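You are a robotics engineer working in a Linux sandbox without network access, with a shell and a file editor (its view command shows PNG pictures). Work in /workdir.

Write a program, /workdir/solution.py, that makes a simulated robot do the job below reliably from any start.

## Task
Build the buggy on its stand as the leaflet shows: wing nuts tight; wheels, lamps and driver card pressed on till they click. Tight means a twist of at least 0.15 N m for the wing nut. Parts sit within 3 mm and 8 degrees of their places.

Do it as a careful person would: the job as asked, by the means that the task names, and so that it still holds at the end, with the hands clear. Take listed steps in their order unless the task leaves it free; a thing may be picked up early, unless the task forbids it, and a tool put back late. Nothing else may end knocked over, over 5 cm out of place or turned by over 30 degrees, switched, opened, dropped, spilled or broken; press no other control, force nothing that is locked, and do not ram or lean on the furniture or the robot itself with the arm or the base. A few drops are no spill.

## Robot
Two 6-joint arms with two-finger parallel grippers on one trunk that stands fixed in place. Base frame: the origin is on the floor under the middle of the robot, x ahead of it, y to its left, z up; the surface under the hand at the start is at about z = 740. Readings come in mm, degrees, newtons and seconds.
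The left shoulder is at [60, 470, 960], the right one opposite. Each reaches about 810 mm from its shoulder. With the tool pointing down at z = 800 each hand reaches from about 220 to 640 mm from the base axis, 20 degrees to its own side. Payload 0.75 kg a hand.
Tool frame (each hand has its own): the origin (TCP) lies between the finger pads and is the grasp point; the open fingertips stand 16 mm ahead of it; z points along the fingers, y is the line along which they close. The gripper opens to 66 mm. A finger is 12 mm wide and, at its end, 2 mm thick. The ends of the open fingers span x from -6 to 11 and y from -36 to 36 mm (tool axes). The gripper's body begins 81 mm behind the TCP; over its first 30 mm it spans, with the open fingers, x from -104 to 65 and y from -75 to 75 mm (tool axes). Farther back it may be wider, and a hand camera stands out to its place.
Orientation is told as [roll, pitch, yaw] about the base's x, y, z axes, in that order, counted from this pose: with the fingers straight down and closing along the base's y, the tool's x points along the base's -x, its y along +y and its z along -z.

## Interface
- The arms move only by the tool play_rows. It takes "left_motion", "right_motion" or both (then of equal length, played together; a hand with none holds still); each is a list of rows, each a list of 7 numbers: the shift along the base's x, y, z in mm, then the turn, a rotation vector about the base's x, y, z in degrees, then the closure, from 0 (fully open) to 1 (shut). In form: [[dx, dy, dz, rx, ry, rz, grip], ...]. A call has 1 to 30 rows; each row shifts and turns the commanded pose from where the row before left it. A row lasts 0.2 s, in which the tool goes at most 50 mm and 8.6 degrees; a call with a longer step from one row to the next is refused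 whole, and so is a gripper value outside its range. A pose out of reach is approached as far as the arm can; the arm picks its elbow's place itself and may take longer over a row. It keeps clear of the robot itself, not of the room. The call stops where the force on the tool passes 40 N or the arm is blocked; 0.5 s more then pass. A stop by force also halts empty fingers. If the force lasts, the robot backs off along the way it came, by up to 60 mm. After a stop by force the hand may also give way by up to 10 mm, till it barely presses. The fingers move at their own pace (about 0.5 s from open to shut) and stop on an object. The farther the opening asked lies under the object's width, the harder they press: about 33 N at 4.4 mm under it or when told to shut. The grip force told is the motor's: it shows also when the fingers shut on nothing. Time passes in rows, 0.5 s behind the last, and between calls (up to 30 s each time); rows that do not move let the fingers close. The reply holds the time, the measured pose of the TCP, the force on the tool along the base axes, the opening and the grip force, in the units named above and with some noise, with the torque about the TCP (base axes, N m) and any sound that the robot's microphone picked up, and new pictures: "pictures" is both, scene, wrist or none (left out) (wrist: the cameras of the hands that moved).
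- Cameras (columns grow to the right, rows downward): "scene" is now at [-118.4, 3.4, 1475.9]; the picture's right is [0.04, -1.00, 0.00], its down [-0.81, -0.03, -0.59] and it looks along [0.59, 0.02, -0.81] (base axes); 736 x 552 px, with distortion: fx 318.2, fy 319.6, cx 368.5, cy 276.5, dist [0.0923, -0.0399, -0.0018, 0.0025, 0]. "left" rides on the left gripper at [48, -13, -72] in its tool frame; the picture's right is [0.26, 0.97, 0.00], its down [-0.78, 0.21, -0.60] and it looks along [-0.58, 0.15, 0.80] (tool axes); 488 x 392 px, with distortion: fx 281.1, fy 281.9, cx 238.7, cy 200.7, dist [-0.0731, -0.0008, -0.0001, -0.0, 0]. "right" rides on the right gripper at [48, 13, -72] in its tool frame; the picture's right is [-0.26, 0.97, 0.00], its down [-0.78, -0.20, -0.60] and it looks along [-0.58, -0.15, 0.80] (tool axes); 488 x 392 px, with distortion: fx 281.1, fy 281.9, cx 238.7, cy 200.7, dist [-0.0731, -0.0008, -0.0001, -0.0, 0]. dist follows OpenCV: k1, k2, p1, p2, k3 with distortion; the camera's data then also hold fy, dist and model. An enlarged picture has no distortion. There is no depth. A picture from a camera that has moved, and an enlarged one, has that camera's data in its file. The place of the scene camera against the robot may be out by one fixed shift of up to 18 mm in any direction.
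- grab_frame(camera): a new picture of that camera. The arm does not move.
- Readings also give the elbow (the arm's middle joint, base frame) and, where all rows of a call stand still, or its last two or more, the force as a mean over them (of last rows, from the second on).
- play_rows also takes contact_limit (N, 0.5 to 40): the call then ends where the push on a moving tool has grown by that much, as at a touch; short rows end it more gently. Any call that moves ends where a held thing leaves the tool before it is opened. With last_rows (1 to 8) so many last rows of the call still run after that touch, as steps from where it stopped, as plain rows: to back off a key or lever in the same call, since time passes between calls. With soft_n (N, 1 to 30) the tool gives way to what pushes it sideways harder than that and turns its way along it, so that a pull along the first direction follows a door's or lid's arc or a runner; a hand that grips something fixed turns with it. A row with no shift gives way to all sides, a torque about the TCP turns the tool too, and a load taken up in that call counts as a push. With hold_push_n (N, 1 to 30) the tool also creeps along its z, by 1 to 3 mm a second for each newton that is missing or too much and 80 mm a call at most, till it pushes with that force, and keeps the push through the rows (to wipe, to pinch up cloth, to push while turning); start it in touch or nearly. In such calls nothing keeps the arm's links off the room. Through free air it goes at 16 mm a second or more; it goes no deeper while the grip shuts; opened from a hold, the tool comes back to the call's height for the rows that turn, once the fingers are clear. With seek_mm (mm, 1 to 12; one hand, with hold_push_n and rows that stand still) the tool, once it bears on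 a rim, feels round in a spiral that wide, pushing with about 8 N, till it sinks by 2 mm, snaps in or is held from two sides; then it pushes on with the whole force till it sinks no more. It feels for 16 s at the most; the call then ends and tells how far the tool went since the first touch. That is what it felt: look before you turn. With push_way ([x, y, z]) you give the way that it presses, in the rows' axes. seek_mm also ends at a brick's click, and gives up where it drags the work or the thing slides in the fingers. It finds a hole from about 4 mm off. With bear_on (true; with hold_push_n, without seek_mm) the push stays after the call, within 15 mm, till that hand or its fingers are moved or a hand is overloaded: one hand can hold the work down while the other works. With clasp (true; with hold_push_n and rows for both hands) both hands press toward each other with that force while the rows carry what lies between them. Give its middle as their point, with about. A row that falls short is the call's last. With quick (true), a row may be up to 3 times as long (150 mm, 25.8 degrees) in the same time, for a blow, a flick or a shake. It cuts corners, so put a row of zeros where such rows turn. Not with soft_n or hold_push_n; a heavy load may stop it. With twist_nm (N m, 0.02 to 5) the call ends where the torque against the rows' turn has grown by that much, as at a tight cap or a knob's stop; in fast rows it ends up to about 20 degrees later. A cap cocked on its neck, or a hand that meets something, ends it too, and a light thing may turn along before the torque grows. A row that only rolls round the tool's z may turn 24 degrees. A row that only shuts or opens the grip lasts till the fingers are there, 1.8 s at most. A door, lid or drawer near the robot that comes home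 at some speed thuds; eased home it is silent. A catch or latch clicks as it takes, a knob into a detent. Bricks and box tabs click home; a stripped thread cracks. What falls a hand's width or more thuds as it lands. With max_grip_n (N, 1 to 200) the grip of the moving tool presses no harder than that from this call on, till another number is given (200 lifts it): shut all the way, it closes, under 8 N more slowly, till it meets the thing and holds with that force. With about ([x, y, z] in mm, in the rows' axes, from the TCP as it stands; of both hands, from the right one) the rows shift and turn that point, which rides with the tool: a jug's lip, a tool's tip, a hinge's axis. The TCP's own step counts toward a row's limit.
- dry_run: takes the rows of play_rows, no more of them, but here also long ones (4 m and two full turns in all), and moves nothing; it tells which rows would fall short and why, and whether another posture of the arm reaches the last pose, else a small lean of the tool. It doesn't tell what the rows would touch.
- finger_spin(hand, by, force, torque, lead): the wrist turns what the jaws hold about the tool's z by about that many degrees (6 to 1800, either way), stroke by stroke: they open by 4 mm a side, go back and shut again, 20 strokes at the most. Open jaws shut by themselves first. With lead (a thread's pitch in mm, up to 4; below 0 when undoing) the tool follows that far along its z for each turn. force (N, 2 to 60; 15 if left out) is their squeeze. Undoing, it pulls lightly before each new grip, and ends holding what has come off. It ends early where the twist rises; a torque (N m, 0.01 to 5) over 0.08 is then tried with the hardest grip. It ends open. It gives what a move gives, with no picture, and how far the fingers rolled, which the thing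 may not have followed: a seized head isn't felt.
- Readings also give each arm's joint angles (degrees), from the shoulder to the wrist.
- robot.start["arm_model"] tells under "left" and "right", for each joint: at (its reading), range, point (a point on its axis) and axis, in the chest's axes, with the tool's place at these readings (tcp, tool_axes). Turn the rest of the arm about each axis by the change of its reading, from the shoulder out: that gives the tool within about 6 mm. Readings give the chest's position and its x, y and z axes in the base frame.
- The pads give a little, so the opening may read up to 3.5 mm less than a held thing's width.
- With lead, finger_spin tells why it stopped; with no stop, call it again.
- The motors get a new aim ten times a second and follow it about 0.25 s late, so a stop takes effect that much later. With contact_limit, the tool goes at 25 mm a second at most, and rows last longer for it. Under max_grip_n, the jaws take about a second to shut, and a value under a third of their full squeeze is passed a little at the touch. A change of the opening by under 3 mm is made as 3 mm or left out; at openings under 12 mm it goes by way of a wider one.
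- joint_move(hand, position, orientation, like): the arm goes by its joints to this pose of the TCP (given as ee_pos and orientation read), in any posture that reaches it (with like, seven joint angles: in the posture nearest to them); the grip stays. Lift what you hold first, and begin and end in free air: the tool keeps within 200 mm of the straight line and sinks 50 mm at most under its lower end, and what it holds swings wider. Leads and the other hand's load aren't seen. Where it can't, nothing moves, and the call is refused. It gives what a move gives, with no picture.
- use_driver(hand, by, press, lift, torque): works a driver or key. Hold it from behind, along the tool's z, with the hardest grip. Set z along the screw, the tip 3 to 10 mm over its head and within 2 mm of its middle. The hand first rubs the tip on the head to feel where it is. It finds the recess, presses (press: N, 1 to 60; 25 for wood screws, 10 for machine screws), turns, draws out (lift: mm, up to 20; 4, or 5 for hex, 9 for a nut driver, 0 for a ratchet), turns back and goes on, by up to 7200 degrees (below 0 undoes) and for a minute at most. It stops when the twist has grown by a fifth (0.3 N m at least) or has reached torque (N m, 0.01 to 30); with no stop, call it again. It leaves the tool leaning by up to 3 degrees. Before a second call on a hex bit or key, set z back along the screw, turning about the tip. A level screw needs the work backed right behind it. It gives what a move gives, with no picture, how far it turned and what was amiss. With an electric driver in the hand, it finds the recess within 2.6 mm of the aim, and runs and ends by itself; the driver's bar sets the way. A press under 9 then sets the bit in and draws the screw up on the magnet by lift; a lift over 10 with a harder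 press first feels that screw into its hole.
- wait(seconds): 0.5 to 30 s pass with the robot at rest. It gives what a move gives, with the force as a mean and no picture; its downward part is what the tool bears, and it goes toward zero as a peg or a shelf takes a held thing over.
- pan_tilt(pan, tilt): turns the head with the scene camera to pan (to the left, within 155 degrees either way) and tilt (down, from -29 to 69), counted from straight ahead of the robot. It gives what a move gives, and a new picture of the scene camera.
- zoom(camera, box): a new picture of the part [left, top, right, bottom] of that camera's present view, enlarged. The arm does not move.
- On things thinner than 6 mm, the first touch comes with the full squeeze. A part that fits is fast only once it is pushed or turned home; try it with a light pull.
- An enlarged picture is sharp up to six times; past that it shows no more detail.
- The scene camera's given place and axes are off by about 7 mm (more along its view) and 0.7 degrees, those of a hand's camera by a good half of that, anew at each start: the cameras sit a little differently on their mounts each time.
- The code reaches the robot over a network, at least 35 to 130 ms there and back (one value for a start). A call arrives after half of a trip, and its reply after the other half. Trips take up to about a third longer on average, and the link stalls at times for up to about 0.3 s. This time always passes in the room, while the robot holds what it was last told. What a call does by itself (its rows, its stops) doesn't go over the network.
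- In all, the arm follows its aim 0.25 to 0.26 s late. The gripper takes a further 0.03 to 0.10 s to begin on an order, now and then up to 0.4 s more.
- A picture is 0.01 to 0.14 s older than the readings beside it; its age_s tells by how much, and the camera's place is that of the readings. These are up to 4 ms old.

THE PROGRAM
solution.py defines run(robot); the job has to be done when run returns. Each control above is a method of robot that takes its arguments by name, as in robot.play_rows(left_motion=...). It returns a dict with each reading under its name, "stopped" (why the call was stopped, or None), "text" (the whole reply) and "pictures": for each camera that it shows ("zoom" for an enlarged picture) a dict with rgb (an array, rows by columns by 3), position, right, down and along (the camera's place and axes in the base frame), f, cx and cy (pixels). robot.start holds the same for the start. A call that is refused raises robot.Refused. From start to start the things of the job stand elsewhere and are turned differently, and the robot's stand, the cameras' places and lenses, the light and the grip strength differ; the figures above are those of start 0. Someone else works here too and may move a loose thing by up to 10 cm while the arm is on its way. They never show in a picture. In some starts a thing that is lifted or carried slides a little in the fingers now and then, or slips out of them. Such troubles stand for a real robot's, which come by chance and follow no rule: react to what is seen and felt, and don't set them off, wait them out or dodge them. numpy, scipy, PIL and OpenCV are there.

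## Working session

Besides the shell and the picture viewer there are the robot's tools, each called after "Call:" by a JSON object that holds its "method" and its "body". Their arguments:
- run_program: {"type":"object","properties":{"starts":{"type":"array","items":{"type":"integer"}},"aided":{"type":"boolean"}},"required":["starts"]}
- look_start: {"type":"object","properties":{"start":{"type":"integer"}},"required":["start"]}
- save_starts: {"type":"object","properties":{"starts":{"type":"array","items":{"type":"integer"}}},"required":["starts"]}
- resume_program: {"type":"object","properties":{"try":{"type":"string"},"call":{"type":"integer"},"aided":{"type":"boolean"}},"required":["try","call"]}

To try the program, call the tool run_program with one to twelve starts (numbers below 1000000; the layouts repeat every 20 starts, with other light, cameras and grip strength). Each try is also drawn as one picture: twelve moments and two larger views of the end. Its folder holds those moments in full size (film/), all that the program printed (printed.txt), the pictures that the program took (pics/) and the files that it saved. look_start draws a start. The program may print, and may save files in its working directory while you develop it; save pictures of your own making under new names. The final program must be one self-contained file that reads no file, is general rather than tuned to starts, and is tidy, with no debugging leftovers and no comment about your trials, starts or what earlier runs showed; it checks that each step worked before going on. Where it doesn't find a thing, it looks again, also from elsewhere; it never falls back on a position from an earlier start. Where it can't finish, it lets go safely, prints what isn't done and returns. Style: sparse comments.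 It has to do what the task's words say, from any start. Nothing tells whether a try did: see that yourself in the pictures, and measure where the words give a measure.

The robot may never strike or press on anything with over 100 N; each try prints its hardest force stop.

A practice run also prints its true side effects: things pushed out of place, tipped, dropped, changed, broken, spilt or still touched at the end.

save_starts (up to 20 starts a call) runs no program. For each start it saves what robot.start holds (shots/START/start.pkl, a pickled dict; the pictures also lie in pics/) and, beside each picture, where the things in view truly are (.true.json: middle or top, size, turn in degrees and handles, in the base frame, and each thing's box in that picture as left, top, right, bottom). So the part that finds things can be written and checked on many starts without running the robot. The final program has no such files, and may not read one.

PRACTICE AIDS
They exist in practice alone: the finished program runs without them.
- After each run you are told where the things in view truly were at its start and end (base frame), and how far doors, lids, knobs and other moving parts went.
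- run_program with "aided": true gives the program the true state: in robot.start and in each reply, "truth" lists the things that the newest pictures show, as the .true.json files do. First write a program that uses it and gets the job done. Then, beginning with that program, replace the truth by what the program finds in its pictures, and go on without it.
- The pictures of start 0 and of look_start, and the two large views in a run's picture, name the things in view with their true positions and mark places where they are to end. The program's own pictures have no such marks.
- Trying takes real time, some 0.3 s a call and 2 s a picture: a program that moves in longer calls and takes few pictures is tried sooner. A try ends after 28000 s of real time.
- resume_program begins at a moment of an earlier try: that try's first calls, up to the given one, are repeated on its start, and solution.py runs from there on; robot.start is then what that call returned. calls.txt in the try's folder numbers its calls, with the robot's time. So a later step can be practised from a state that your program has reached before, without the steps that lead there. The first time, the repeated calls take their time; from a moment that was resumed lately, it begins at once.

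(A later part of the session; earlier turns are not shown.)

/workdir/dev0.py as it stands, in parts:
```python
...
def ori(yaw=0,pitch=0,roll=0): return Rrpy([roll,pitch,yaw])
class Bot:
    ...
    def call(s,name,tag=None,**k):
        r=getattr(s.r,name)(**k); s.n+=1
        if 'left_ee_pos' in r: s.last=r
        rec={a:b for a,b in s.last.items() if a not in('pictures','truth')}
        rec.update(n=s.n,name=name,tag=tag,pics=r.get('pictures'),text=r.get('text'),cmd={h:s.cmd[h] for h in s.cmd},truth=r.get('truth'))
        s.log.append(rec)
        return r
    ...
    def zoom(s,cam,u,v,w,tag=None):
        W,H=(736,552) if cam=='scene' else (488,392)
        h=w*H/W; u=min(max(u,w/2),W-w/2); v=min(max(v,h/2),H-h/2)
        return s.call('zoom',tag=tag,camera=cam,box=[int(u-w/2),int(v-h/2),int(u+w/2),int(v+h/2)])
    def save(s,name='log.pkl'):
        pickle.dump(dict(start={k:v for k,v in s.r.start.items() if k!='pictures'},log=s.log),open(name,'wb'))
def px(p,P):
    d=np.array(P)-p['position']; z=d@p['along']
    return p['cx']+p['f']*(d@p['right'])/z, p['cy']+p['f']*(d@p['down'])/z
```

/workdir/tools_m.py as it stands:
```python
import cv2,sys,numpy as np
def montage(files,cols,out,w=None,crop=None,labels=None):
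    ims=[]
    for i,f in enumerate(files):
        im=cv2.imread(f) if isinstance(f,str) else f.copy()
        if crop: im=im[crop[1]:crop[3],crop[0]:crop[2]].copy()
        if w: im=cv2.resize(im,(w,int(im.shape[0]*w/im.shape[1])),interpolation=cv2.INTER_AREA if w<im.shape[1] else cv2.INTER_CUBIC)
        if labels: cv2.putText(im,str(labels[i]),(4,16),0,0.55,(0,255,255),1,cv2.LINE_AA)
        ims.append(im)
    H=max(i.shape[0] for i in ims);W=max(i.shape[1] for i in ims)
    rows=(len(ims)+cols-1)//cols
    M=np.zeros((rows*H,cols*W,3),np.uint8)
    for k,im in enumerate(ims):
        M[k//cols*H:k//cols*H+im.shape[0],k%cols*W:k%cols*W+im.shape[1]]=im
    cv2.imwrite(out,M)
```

```bash
cd /workdir; d=$(ls -d runs/* | tail -1); ls $d $d/pics | grep -v json | tr '\n' ' '; cat $d/printed.txt | cut -c1-200
```

```text
runs/006_start0: calls.txt film film.png log.pkl pics printed.txt solution.py  runs/006_start0/pics: 000_left.png 000_right.png 000_scene.png 002_scene.png 004_zoom.png 006_zoom.png 010_zoom.png 012_zoom.png 015_zoom.png 016_left.png 017_zoom.png 018_left.png 019_zoom.png 020_left.png 022_zoom.png 023_left.png 024_zoom.png 025_left.png 026_zoom.png 028_left.png 029_zoom.png 030_left.png 032_zoom.png 033_left.png 034_zoom.png 035_left.png 036_zoom.png /workdir/runs/006_start0 2
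(array([ 0.5,  3. , -0.3]), array([ 0.2,  0.3, -0.2])) [43.2, 39.7, 0.0, 51.0, 0.1, 89.7, 43.0]
(array([ 1.3,  2.1, -1.4]), array([1.9, 0.1, 0. ])) [43.7, 41.0, 0.0, 48.8, -1.3, 91.5, 133.6]
(array([-2.5, -0.9, -1.2]), array([ 0.2,  1.8, -0.1])) [43.3, 41.0, 0.0, 48.9, 1.1, 91.6, -46.8]
(array([ -3.3,  -0.5, -16.6]), array([-28.2, -24.5, -65.9])) [42.8, 60.8, 0.0, 15.2, 2.8, 117.5, -27.8]
(array([1.1, 3. , 1.7]), array([ 66.1, -26.4, -29. ])) [63.2, 31.5, 0.0, 99.6, -95.9, 67.5, 57.8]
(array([-4.3,  4.3, -2.9]), array([ 26.3, -26.3, -67.2])) [56.1, 41.6, 0.0, 68.7, -37.4, 60.1, 3.0] [-7.4, 10.9, 0.8]
(array([ -1.7,   6.5, -11.3]), array([ 27. , -25.3, -67.6])) [62.6, 39.9, 0.0, 82.1, -41.8, 55.7, 16.3] [5.8, -11.0, -3.4]
(array([-3.5,  5.5, -5.3]), array([ 26.2, -26.1, -67. ])) [50.1, 54.3, 0.0, 50.9, -34.7, 61.1, -5.6] [-10.1, 12.7, 0.7]
(array([-6.6,  3. , -5.7]), array([-27.3, -24.3, -66.4])) [38.1, 37.6, 0.0, 80.8, 36.6, 41.7, -144.1] [-6.3, 4.1, 1.5]
(array([ -2.7,   5.8, -11.4]), array([-27.2, -23.9, -66.3])) [43.1, 29.8, 0.0, 96.3, 41.0, 33.2, -146.2] [8.1, -7.2, -3.5]
(array([-6.9,  2.4, -3.5]), array([-27.5, -24.6, -67. ])) [33.6, 48.8, 0.0, 59.1, 32.9, 52.6, -141.5] [-12.8, 7.9, 1.1]
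(array([ 1. ,  5.8, -2.9]), array([-10.4, -26.3, -70.8])) [47.8, 59.1, 0.0, 28.6, -7.6, 93.7, -23.1] [-10.3, 12.4, -0.3]
(array([ -5.4,   8.3, -16.2]), array([-10. , -24.5, -71.4])) [53.7, 45.6, 0.0, 61.0, -7.6, 77.4, -15.4] [2.2, -3.0, -4.3]
(array([-57.8,   6.1,  -7.4]), array([-10.1, -25.4, -70.5])) [47.0, 67.8, 0.0, 16.0, -7.7, 98.4, -24.2] [-1.0, -0.3, -0.6]
time: 37.5
left_ee_pos: [482.2, 56.1, 852.6]
left_orientation: [6.1, 5.1, -69.9]
left_contact_force: [-1.0, -0.3, -0.6]
left_moment: [0.11, 0.01, 0.16]
left_grip_width: 65.9
left_grip_force: 0.0
left_joint angles: [47.0, 67.8, 0.0, 16.0, -7.7, 98.4, -24.2]
left_elbow: [264.7, 250.0, 1018.1]
left hand out of reach, approached as far as the arm can: row 3 (row 3: joint 2 at its end (1 is at the shoulder); short by 21.0 mm and 0.0 degrees)
right_ee_pos: [347.6, -352.5, 1001.9]
right_orientation: [0.6, 0.4, -0.1]
right_contact_force: [2.4, 0.7, -1.0]
right_moment: [-0.01, 0.03, -0.06]
right_grip_width: 65.9
right_grip_force: 0.1
right_joint angles: [21.8, -7.8, 0.0, 110.1, 0.7, 78.0, 21.8]
right_elbow: [77.0, -462.9, 1264.9]
left joints allow a turn about the tool's z of: [150.0, -200.0]
chest position: [-0.0, 0.1, 960.1]
chest axes: [[1.0, 0.0, 0.0], [0.0, 1.0, 0.0], [0.0, 0.0, 1.0]]
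head pan, tilt: [3.0, 48.0]
```

```bash
cd /workdir; python3 -c "
from tools_m import *
d='runs/006_start0/pics/'
montage([d+f for f in ['004_zoom.png','006_zoom.png','010_zoom.png','015_zoom.png']],2,'tmp/a.png',crop=(100,0,636,550))
montage([d+f for f in ['016_left.png','018_left.png','023_left.png','030_left.png','033_left.png','034_zoom.png']],3,'tmp/b.png')
"; cat runs/006_start0/pics/034_zoom.json
```

```text
{"position": [362.0, 90.0, 919.2], "right": [0.8267, 0.5484, 0.1263], "down": [0.4098, -0.7405, 0.5327], "along": [0.3857, -0.3886, -0.8368], "f": 537.4, "cx": 232.9, "cy": 337.7, "age_s": 0.03}
```

View /workdir/tmp/a.png

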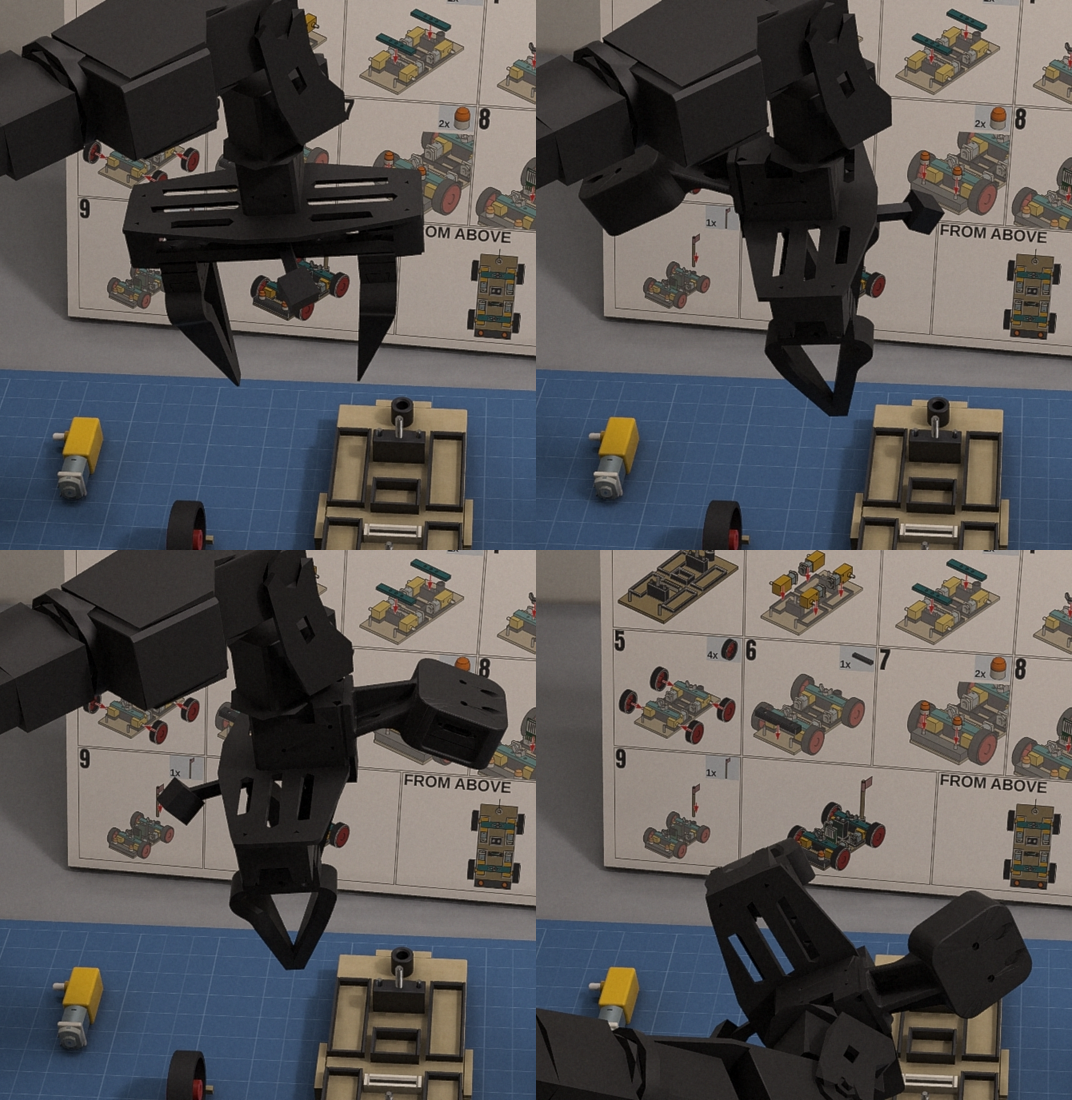

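View /workdir/tmp/b.png

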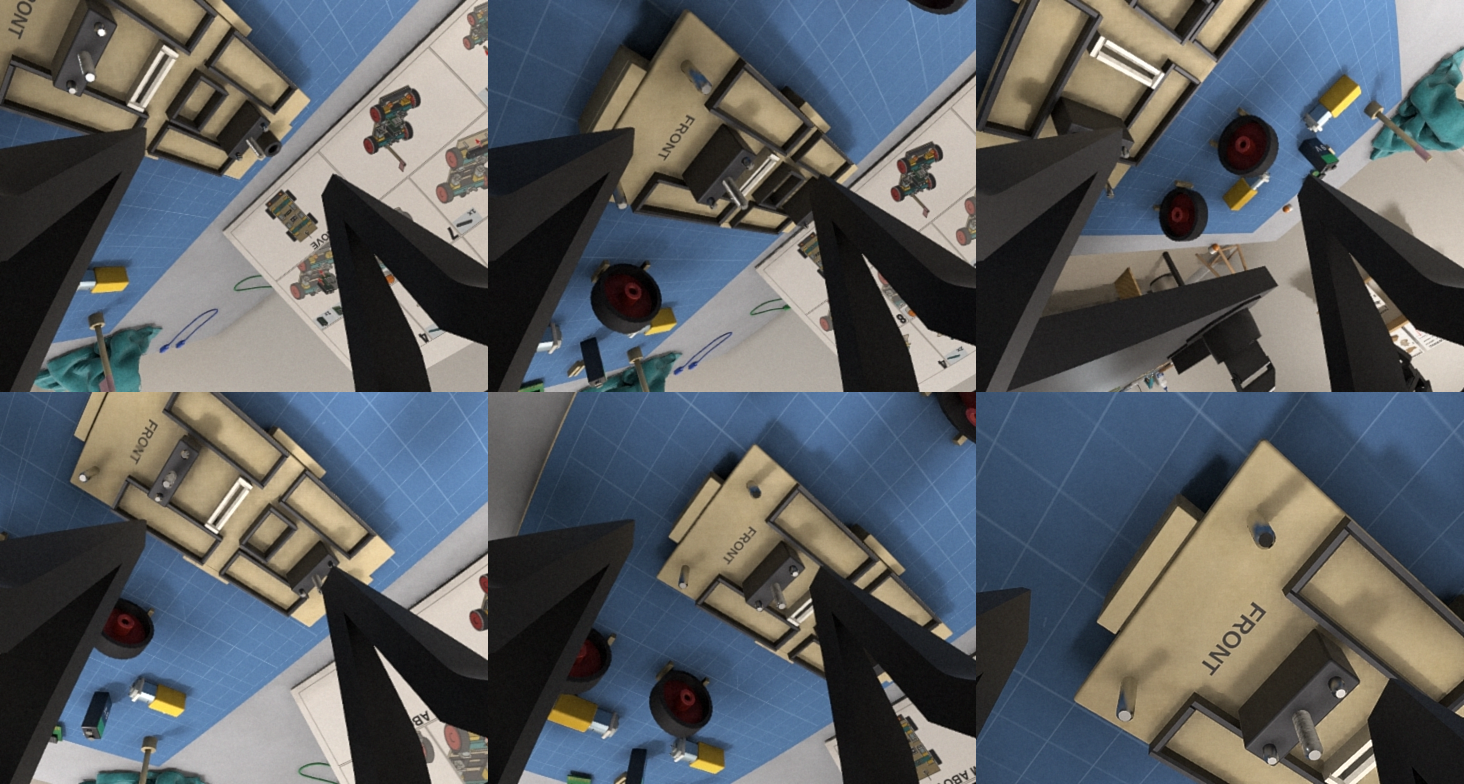

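```bash
cd /workdir; cat > kin.py <<'EOF'
import numpy as np, math
from scipy.spatial.transform import Rotation as Rot
R0=np.diag([-1.,1,-1])
def Rrpy(o): return Rot.from_euler('xyz',o,degrees=True).as_matrix()@R0
def rv(v): return Rot.from_rotvec(v,degrees=True).as_matrix()
def tov(R): return Rot.from_matrix(R).as_rotvec(degrees=True)
USED=[0,1,3,4,5,6]
def fk_model(m,q):
    R=np.eye(3);t=np.zeros(3);ax=[];pt=[]
    for j,i in enumerate(USED):
        a=np.array(m['axis'][i]);a=a/np.linalg.norm(a);p=np.array(m['point'][i])
        ax.append(R@a);pt.append(R@p+t)
        Ri=rv(a*(q[j]-m['at'][i])); t=R@(p-Ri@p)+t; R=R@Ri
    return R@np.array(m['tcp'])+t,R@np.array(m['tool_axes']).T,np.array(ax),np.array(pt)
EOF
python3 -c "
from kin import *
import pickle
np.set_printoptions(precision=3,suppress=True)
d=pickle.load(open('runs/006_start0/log.pkl','rb'))
for h in ('left','right'):
    m=d['start']['arm_model'][h]
    p,R,ax,pt=fk_model(m,np.zeros(6)); print(h,p,R,ax,pt,sep='\n')
m=d['start']['arm_model']['left']
for r in d['log'][2::3]:
    q=np.array(r['left_joint angles'])[USED]; p,R,_,_=fk_model(m,q)
    print(p+r['chest position']-r['left_ee_pos'],tov(R@Rrpy(r['left_orientation']).T))
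for r in d['log'][:12]:
    print([l for l in r['text'].split('\n') if 'reach' in l or 'stop' in l])
"
```

```text
left
[119.554 470.01  799.763]
[[ 1.     0.001 -0.001]
 [-0.001  1.    -0.   ]
 [ 0.001  0.     1.   ]]
[[ 0.  0. -1.]
 [-0.  1.  0.]
 [-0.  1.  0.]
 [-0.  0. -1.]
 [-0.  1.  0.]
 [-0.  0. -1.]]
[[ 60.    470.    -48.   ]
 [ 60.    470.     -0.   ]
 [119.572 469.973 299.981]
 [119.554 470.025 499.954]
 [119.58  469.976 600.016]
 [119.655 470.011 704.743]]
right
[ 119.43  -469.943  799.736]
[[ 1.    -0.001 -0.001]
 [ 0.001  1.     0.   ]
 [ 0.001 -0.     1.   ]]
[[ 0.  0.  1.]
 [-0.  1.  0.]
 [-0.  1. -0.]
 [ 0.  0.  1.]
 [ 0.  1.  0.]
 [-0.  0.  1.]]
[[  60.    -470.     -48.   ]
 [  60.    -470.      -0.   ]
 [ 119.524 -469.965  299.983]
 [ 119.526 -470.052  500.007]
 [ 119.525 -470.056  599.988]
 [ 119.512 -469.954  704.714]]
[ 0.123 -0.026 -0.263] [0.01  0.015 0.05 ]
[0.226 0.299 0.217] [-0.004 -0.057 -0.035]
[ 0.238  0.487 -0.399] [0.039 0.114 0.057]
[-0.079  0.224 -0.052] [ 0.092  0.056 -0.011]
[0.024 0.024 0.373] [ 0.047 -0.048 -0.012]
[-0.227  0.225 -0.646] [0.02  0.036 0.069]
[0.196 0.034 0.243] [-0.05  -0.064  0.025]
[-0.432  0.076  0.063] [-0.017  0.01   0.001]
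[ 0.023 -0.162  0.276] [-0.025 -0.073  0.024]
[0.016 0.057 0.252] [-0.053 -0.053 -0.007]
[]
[]
[]
[]
[]
[]
[]
[]
['left hand out of reach, approached as far as the arm can: row 4 (row 4: the arm is stretched; short by 2.0 mm and 7.0 degrees)']
[]
[]
[]
```

```bash
cd /workdir; cat >> kin.py <<'EOF'
SIDE={'left':1,'right':-1}
LIM=np.array([[-175,175],[-104,70],[2,178],[-175,175],[-105,126],[-175,175.]])
LU=math.hypot(59.55,300);AU=math.degrees(math.atan2(59.55,300));LF=300.;LT=199.75
def Rz(a):
    c,s=math.cos(math.radians(a)),math.sin(math.radians(a));return np.array([[c,-s,0],[s,c,0],[0,0,1.]])
def Ry(a):
    c,s=math.cos(math.radians(a)),math.sin(math.radians(a));return np.array([[c,0,s],[0,1,0],[-s,0,c]])
def Rx(a):
    c,s=math.cos(math.radians(a)),math.sin(math.radians(a));return np.array([[1,0,0],[0,c,-s],[0,s,c]])
def fk(h,q):
    s=SIDE[h];S=np.array([60,470.*s,960]);A=Rz(-s*q[0]);B=A@Ry(q[1]);E=S+B@[59.55,0,300]
    C=B@Ry(q[2]);W=E+C[:,2]*LF;R=C@Rz(-s*q[3])@Ry(q[4])@Rz(-s*q[5])
    return W+R[:,2]*LT,R
def ik(h,p,R,margin=0):
    s=SIDE[h];W=np.array(p)-R[:,2]*LT-[60,470*s,960]
    az=math.degrees(math.atan2(W[1],W[0]));r=math.hypot(W[0],W[1]);d=math.hypot(r,W[2])
    if d>=LU+LF: return None
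    a=math.degrees(math.acos((LU*LU+d*d-LF*LF)/(2*LU*d)));b=math.degrees(math.acos((LF*LF+d*d-LU*LU)/(2*LF*d)))
    th=math.degrees(math.atan2(r,W[2]));q2=th-a-AU;q3=th+b-q2
    M=(Rz(az)@Ry(th+b)).T@R
    q5=math.degrees(math.acos(np.clip(M[2,2],-1,1)));q4=math.degrees(math.atan2(M[1,2],M[0,2]));q6=math.degrees(math.atan2(M[2,1],-M[2,0]))
    q=np.array([-s*az,q2,q3,-s*q4,q5,-s*q6])
    return q if np.all(q>=LIM[:,0]+margin) and np.all(q<=LIM[:,1]-margin) else None
EOF
cat > dev1.py <<'EOF'
from dev0 import *
from kin import *
CAM={'left':(np.array([48,-13,-72.]),np.array([[.2588,.9659,0],[-.776,.208,-.596],[-.576,.154,.803]]).T),
     'right':(np.array([48,13,-72.]),np.array([[-.2588,.9659,0],[-.776,-.208,-.596],[-.576,-.154,.803]]).T)}
def lookpose(h,target,dist,yaw,pitch,up=18):
    R=Rz(yaw)@Ry(pitch)@R0; c,Rc=CAM[h]
    d=R@Rc@np.array([0,-math.sin(math.radians(up)),math.cos(math.radians(up))])
    return np.array(target)-d*dist-R@c,R
class Bot1(Bot):
    def jgo(s,h,p,R,pictures='none',tag=None,still=1,**k):
        q1=ik(h,p,R,1)
        if q1 is None: print('no ik',h,np.round(p)); return None
        p0,Rc=s.cmd[h]; q0=ik(h,p0,Rc)
        n=1
        while True:
            P=[fk(h,q0+(q1-q0)*i/n) for i in range(n+1)]
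            rows=[[*(P[i+1][0]-P[i][0]),*tov(P[i+1][1]@P[i][1].T),s.g[h]] for i in range(n)]
            a=np.array(rows)
            if np.linalg.norm(a[:,:3],axis=1).max()<40 and np.linalg.norm(a[:,3:6],axis=1).max()<8.3: break
            n+=1
        rows+=[[0]*6+[s.g[h]]]*still
        s.cmd[h]=(np.array(p,float),R)
        while rows:
            r=s.call('play_rows',tag=tag,pictures=pictures if len(rows)<=30 else 'none',**{h+'_motion':rows[:30]},**k); rows=rows[30:]
            if r['stopped'] or 'reach' in r['text']: print('STOP',r['stopped'],[l for l in r['text'].split('\n') if 'reach' in l]); break
        return r
EOF
python3 -c "
from kin import *
import pickle
np.set_printoptions(precision=2,suppress=True)
d=pickle.load(open('runs/006_start0/log.pkl','rb'))
for r in d['log'][2::7]:
  for h in ('left','right'):
    q=np.array(r[h+'_joint angles'])[USED]; p,R=fk(h,q)
    print(p-r[h+'_ee_pos'],tov(R@Rrpy(r[h+'_orientation']).T),ik(h,p,R)-q)
"
cat > solution.py <<'EOF'
import sys,os; sys.path.insert(0,'/workdir')
from dev1 import *
def run(robot):
    b=Bot1(robot)
    def views(h,name,t,dist,lst,zs,lo=835):
        for yaw,pitch in lst:
            dd=dist
            while True:
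                p,R=lookpose(h,t,dd,yaw,pitch)
                if p[2]>=lo: break
                dd+=5
            if ik(h,p,R,1) is None: print('skip',name,yaw,pitch); continue
            if np.linalg.norm(tov(R@b.cmd[h][1].T))>30 or np.linalg.norm(p-b.cmd[h][0])>100:
                b.jgo(h,b.cmd[h][0]+[0,0,60],b.cmd[h][1],still=0); b.jgo(h,p+[0,0,60],R,still=0)
            r=b.jgo(h,p,R,pictures='wrist',tag=name)
            pic=r['pictures'][h]
            for T,w in zs or [(t,200)]:
                b.zoom(h,*px(pic,T),w,tag=name)
    try:
        b.jgo('right',[300,-300,1000],ori())
        views('left','chassis',[485,150,780],170,[(0,0),(-90,0),(-45,15),(60,10),(-150,0)],[([425,150,780],200),([485,150,780],200),([545,150,780],200)],lo=850)
        views('left','motor',[405,382,760],130,[(0,15),(-90,0),(90,0),(150,-10)],None,lo=820)
        views('left','wheel',[363,284,775],150,[(0,15),(-90,-15),(90,-15),(60,10)],None,lo=835)
        views('left','bar',[457,490,760],130,[(0,15),(-90,0),(90,0)],[([457,490,760],260)],lo=800)
        views('left','nut',[349,529,755],110,[(0,15),(-90,0),(90,0),(120,-15)],[([349,529,755],130)],lo=790)
        views('left','bumper',[532,563,755],130,[(0,15),(45,0),(90,0)],[([532,563,755],260)],lo=800)
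        b.jgo('left',b.cmd['left'][0]+[0,0,100],b.cmd['left'][1]); b.jgo('left',[300,400,1000],ori())
        views('right','battery',[372,-243,773],150,[(0,15),(-90,-10),(90,-10),(140,0)],None,lo=835)
        views('right','card',[495,-145,755],130,[(0,15),(-90,0),(90,0)],[([495,-145,755],220)],lo=830)
        views('right','holder',[490,-203,755],130,[(0,15),(90,0)],[([490,-203,755],220)],lo=830)
        views('right','mast',[580,-203,790],190,[(0,0),(60,-10),(90,-10)],[([580,-203,770],200),([580,-203,835],200)],lo=880)
        views('right','lamp',[314,92,756],110,[(0,15),(45,0),(90,-10),(90,-25)],[([314,92,756],130)],lo=800)
    finally: b.save()
EOF
```

```text
[ 0.01 -0.19 -0.33] [-0.    0.06  0.  ] [ 0.  0. -0.  0. -0.  0.]
[-0.06  0.27  0.06] [0.02 0.03 0.05] [-0. -0.  0. -0.  0. -0.]
[ 0.21  0.42 -0.47] [0.06 0.13 0.  ] [ 0.  0. -0. -0. -0.  0.]
[ 0.03 -0.   -0.31] [-0.01  0.13 -0.05] [ 0.  0. -0.  0.  0.  0.]
[-0.28  0.15 -0.71] [0.07 0.05 0.05] [ 0.  0. -0. -0.  0.  0.]
[0.16 0.17 0.13] [0.02 0.03 0.05] [ 0.  0. -0. -0.  0. -0.]
[-0.28 -0.02  0.02] [-0.01 -0.06 -0.01] [ 0.  0.  0.  0. -0.  0.]
[ 0.4  -0.16  0.47] [ 0.06 -0.06 -0.05] [ 0. -0. -0. -0.  0.  0.]
```

Call:
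{"method": "run_program", "body": {"starts": [2]}}

```text
start 2: the program ran to its end; ended at 192 s after 148 calls; force stops 0; side effects: none; picture: runs/007_start2/film.png
truly, at the start (base frame, mm): yellow drive motor middle [405.0, 382.0, 760.0], turned 0.0 degrees; yellow drive motor middle [535.0, 382.0, 760.0], turned 180.0 degrees; yellow drive motor middle [405.0, -82.0, 760.0], turned 0.0 degrees; yellow drive motor middle [535.0, -82.0, 760.0], turned -180.0 degrees; teal clamp bar middle [457.0, 490.0, 760.0], turned -90.0 degrees; teal clamp bar middle [509.0, 490.0, 760.0], turned -90.0 degrees; grey bumper middle [532.0, 563.0, 755.0], turned 169.0 degrees; block battery middle [372.0, -243.0, 773.0], turned -16.0 degrees; flag mast middle [580.0, -203.0, 801.0], turned -90.0 degrees; red wheel middle [363.0, 284.0, 775.0], turned 0.0 degrees; red wheel middle [453.0, 284.0, 775.0], turned -180.0 degrees; red wheel middle [363.0, 16.0, 775.0], turned 0.0 degrees; red wheel middle [453.0, 16.0, 775.0], turned 180.0 degrees; wing nut middle [349.0, 529.0, 755.0], turned 32.0 degrees; amber lamp middle [314.0, 92.0, 756.0], turned -125.0 degrees; wing nut middle [539.0, 429.0, 755.0], turned 113.0 degrees
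truly, at the end (base frame, mm): yellow drive motor middle [405.0, 382.0, 760.0], turned 0.0 degrees; yellow drive motor middle [535.0, 382.0, 760.0], turned 180.0 degrees; yellow drive motor middle [405.0, -82.0, 760.0], turned 0.0 degrees; yellow drive motor middle [535.0, -82.0, 760.0], turned -180.0 degrees; teal clamp bar middle [457.0, 490.0, 760.0], turned -90.0 degrees; teal clamp bar middle [509.0, 490.0, 760.0], turned -90.0 degrees; grey bumper middle [532.0, 563.0, 755.0], turned 169.0 degrees; block battery middle [372.0, -243.0, 773.0], turned -16.0 degrees; flag mast middle [580.0, -203.0, 801.0], turned -90.0 degrees; red wheel middle [363.0, 284.0, 775.0], turned 0.0 degrees; red wheel middle [453.0, 284.0, 775.0], turned -180.0 degrees; red wheel middle [363.0, 16.0, 775.0], turned 0.0 degrees; wing nut middle [349.0, 529.0, 755.0], turned 32.0 degrees; amber lamp middle [314.0, 92.0, 756.0], turned -125.0 degrees; wing nut middle [539.0, 429.0, 755.0], turned 113.0 degrees; amber lamp middle [533.0, -262.0, 756.0], turned -175.0 degrees
skip chassis -45 15
skip card 0 15
no ik right [ 569. -200.  958.]
no ik right [ 569. -200.  958.]
skip lamp 0 15
skip lamp 45 0
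```

```bash
cd /workdir; python3 -c "
from tools_m import *
import pickle
d=pickle.load(open('runs/007_start2/log.pkl','rb'))
Z={}
for i,r in enumerate(d['log']):
    if r['pics'] and 'zoom' in r['pics']: Z.setdefault(r['tag'],[]).append((i,r['pics']['zoom']['rgb'][...,::-1].copy()))
def mk(names,out,cols=3,sel=None):
    L=[x for n in names for x in Z[n]]
    if sel: L=[L[i] for i in sel]
    montage([x[1] for x in L],cols,out,labels=[x[0] for x in L])
mk(['chassis'],'tmp/a.png',sel=range(9)); mk(['motor','wheel'],'tmp/b.png',4); mk(['bar','nut','bumper'],'tmp/c.png',4); mk(['battery','card','holder','mast','lamp'],'tmp/d.png',4)
"
```

```text
(no output)
```

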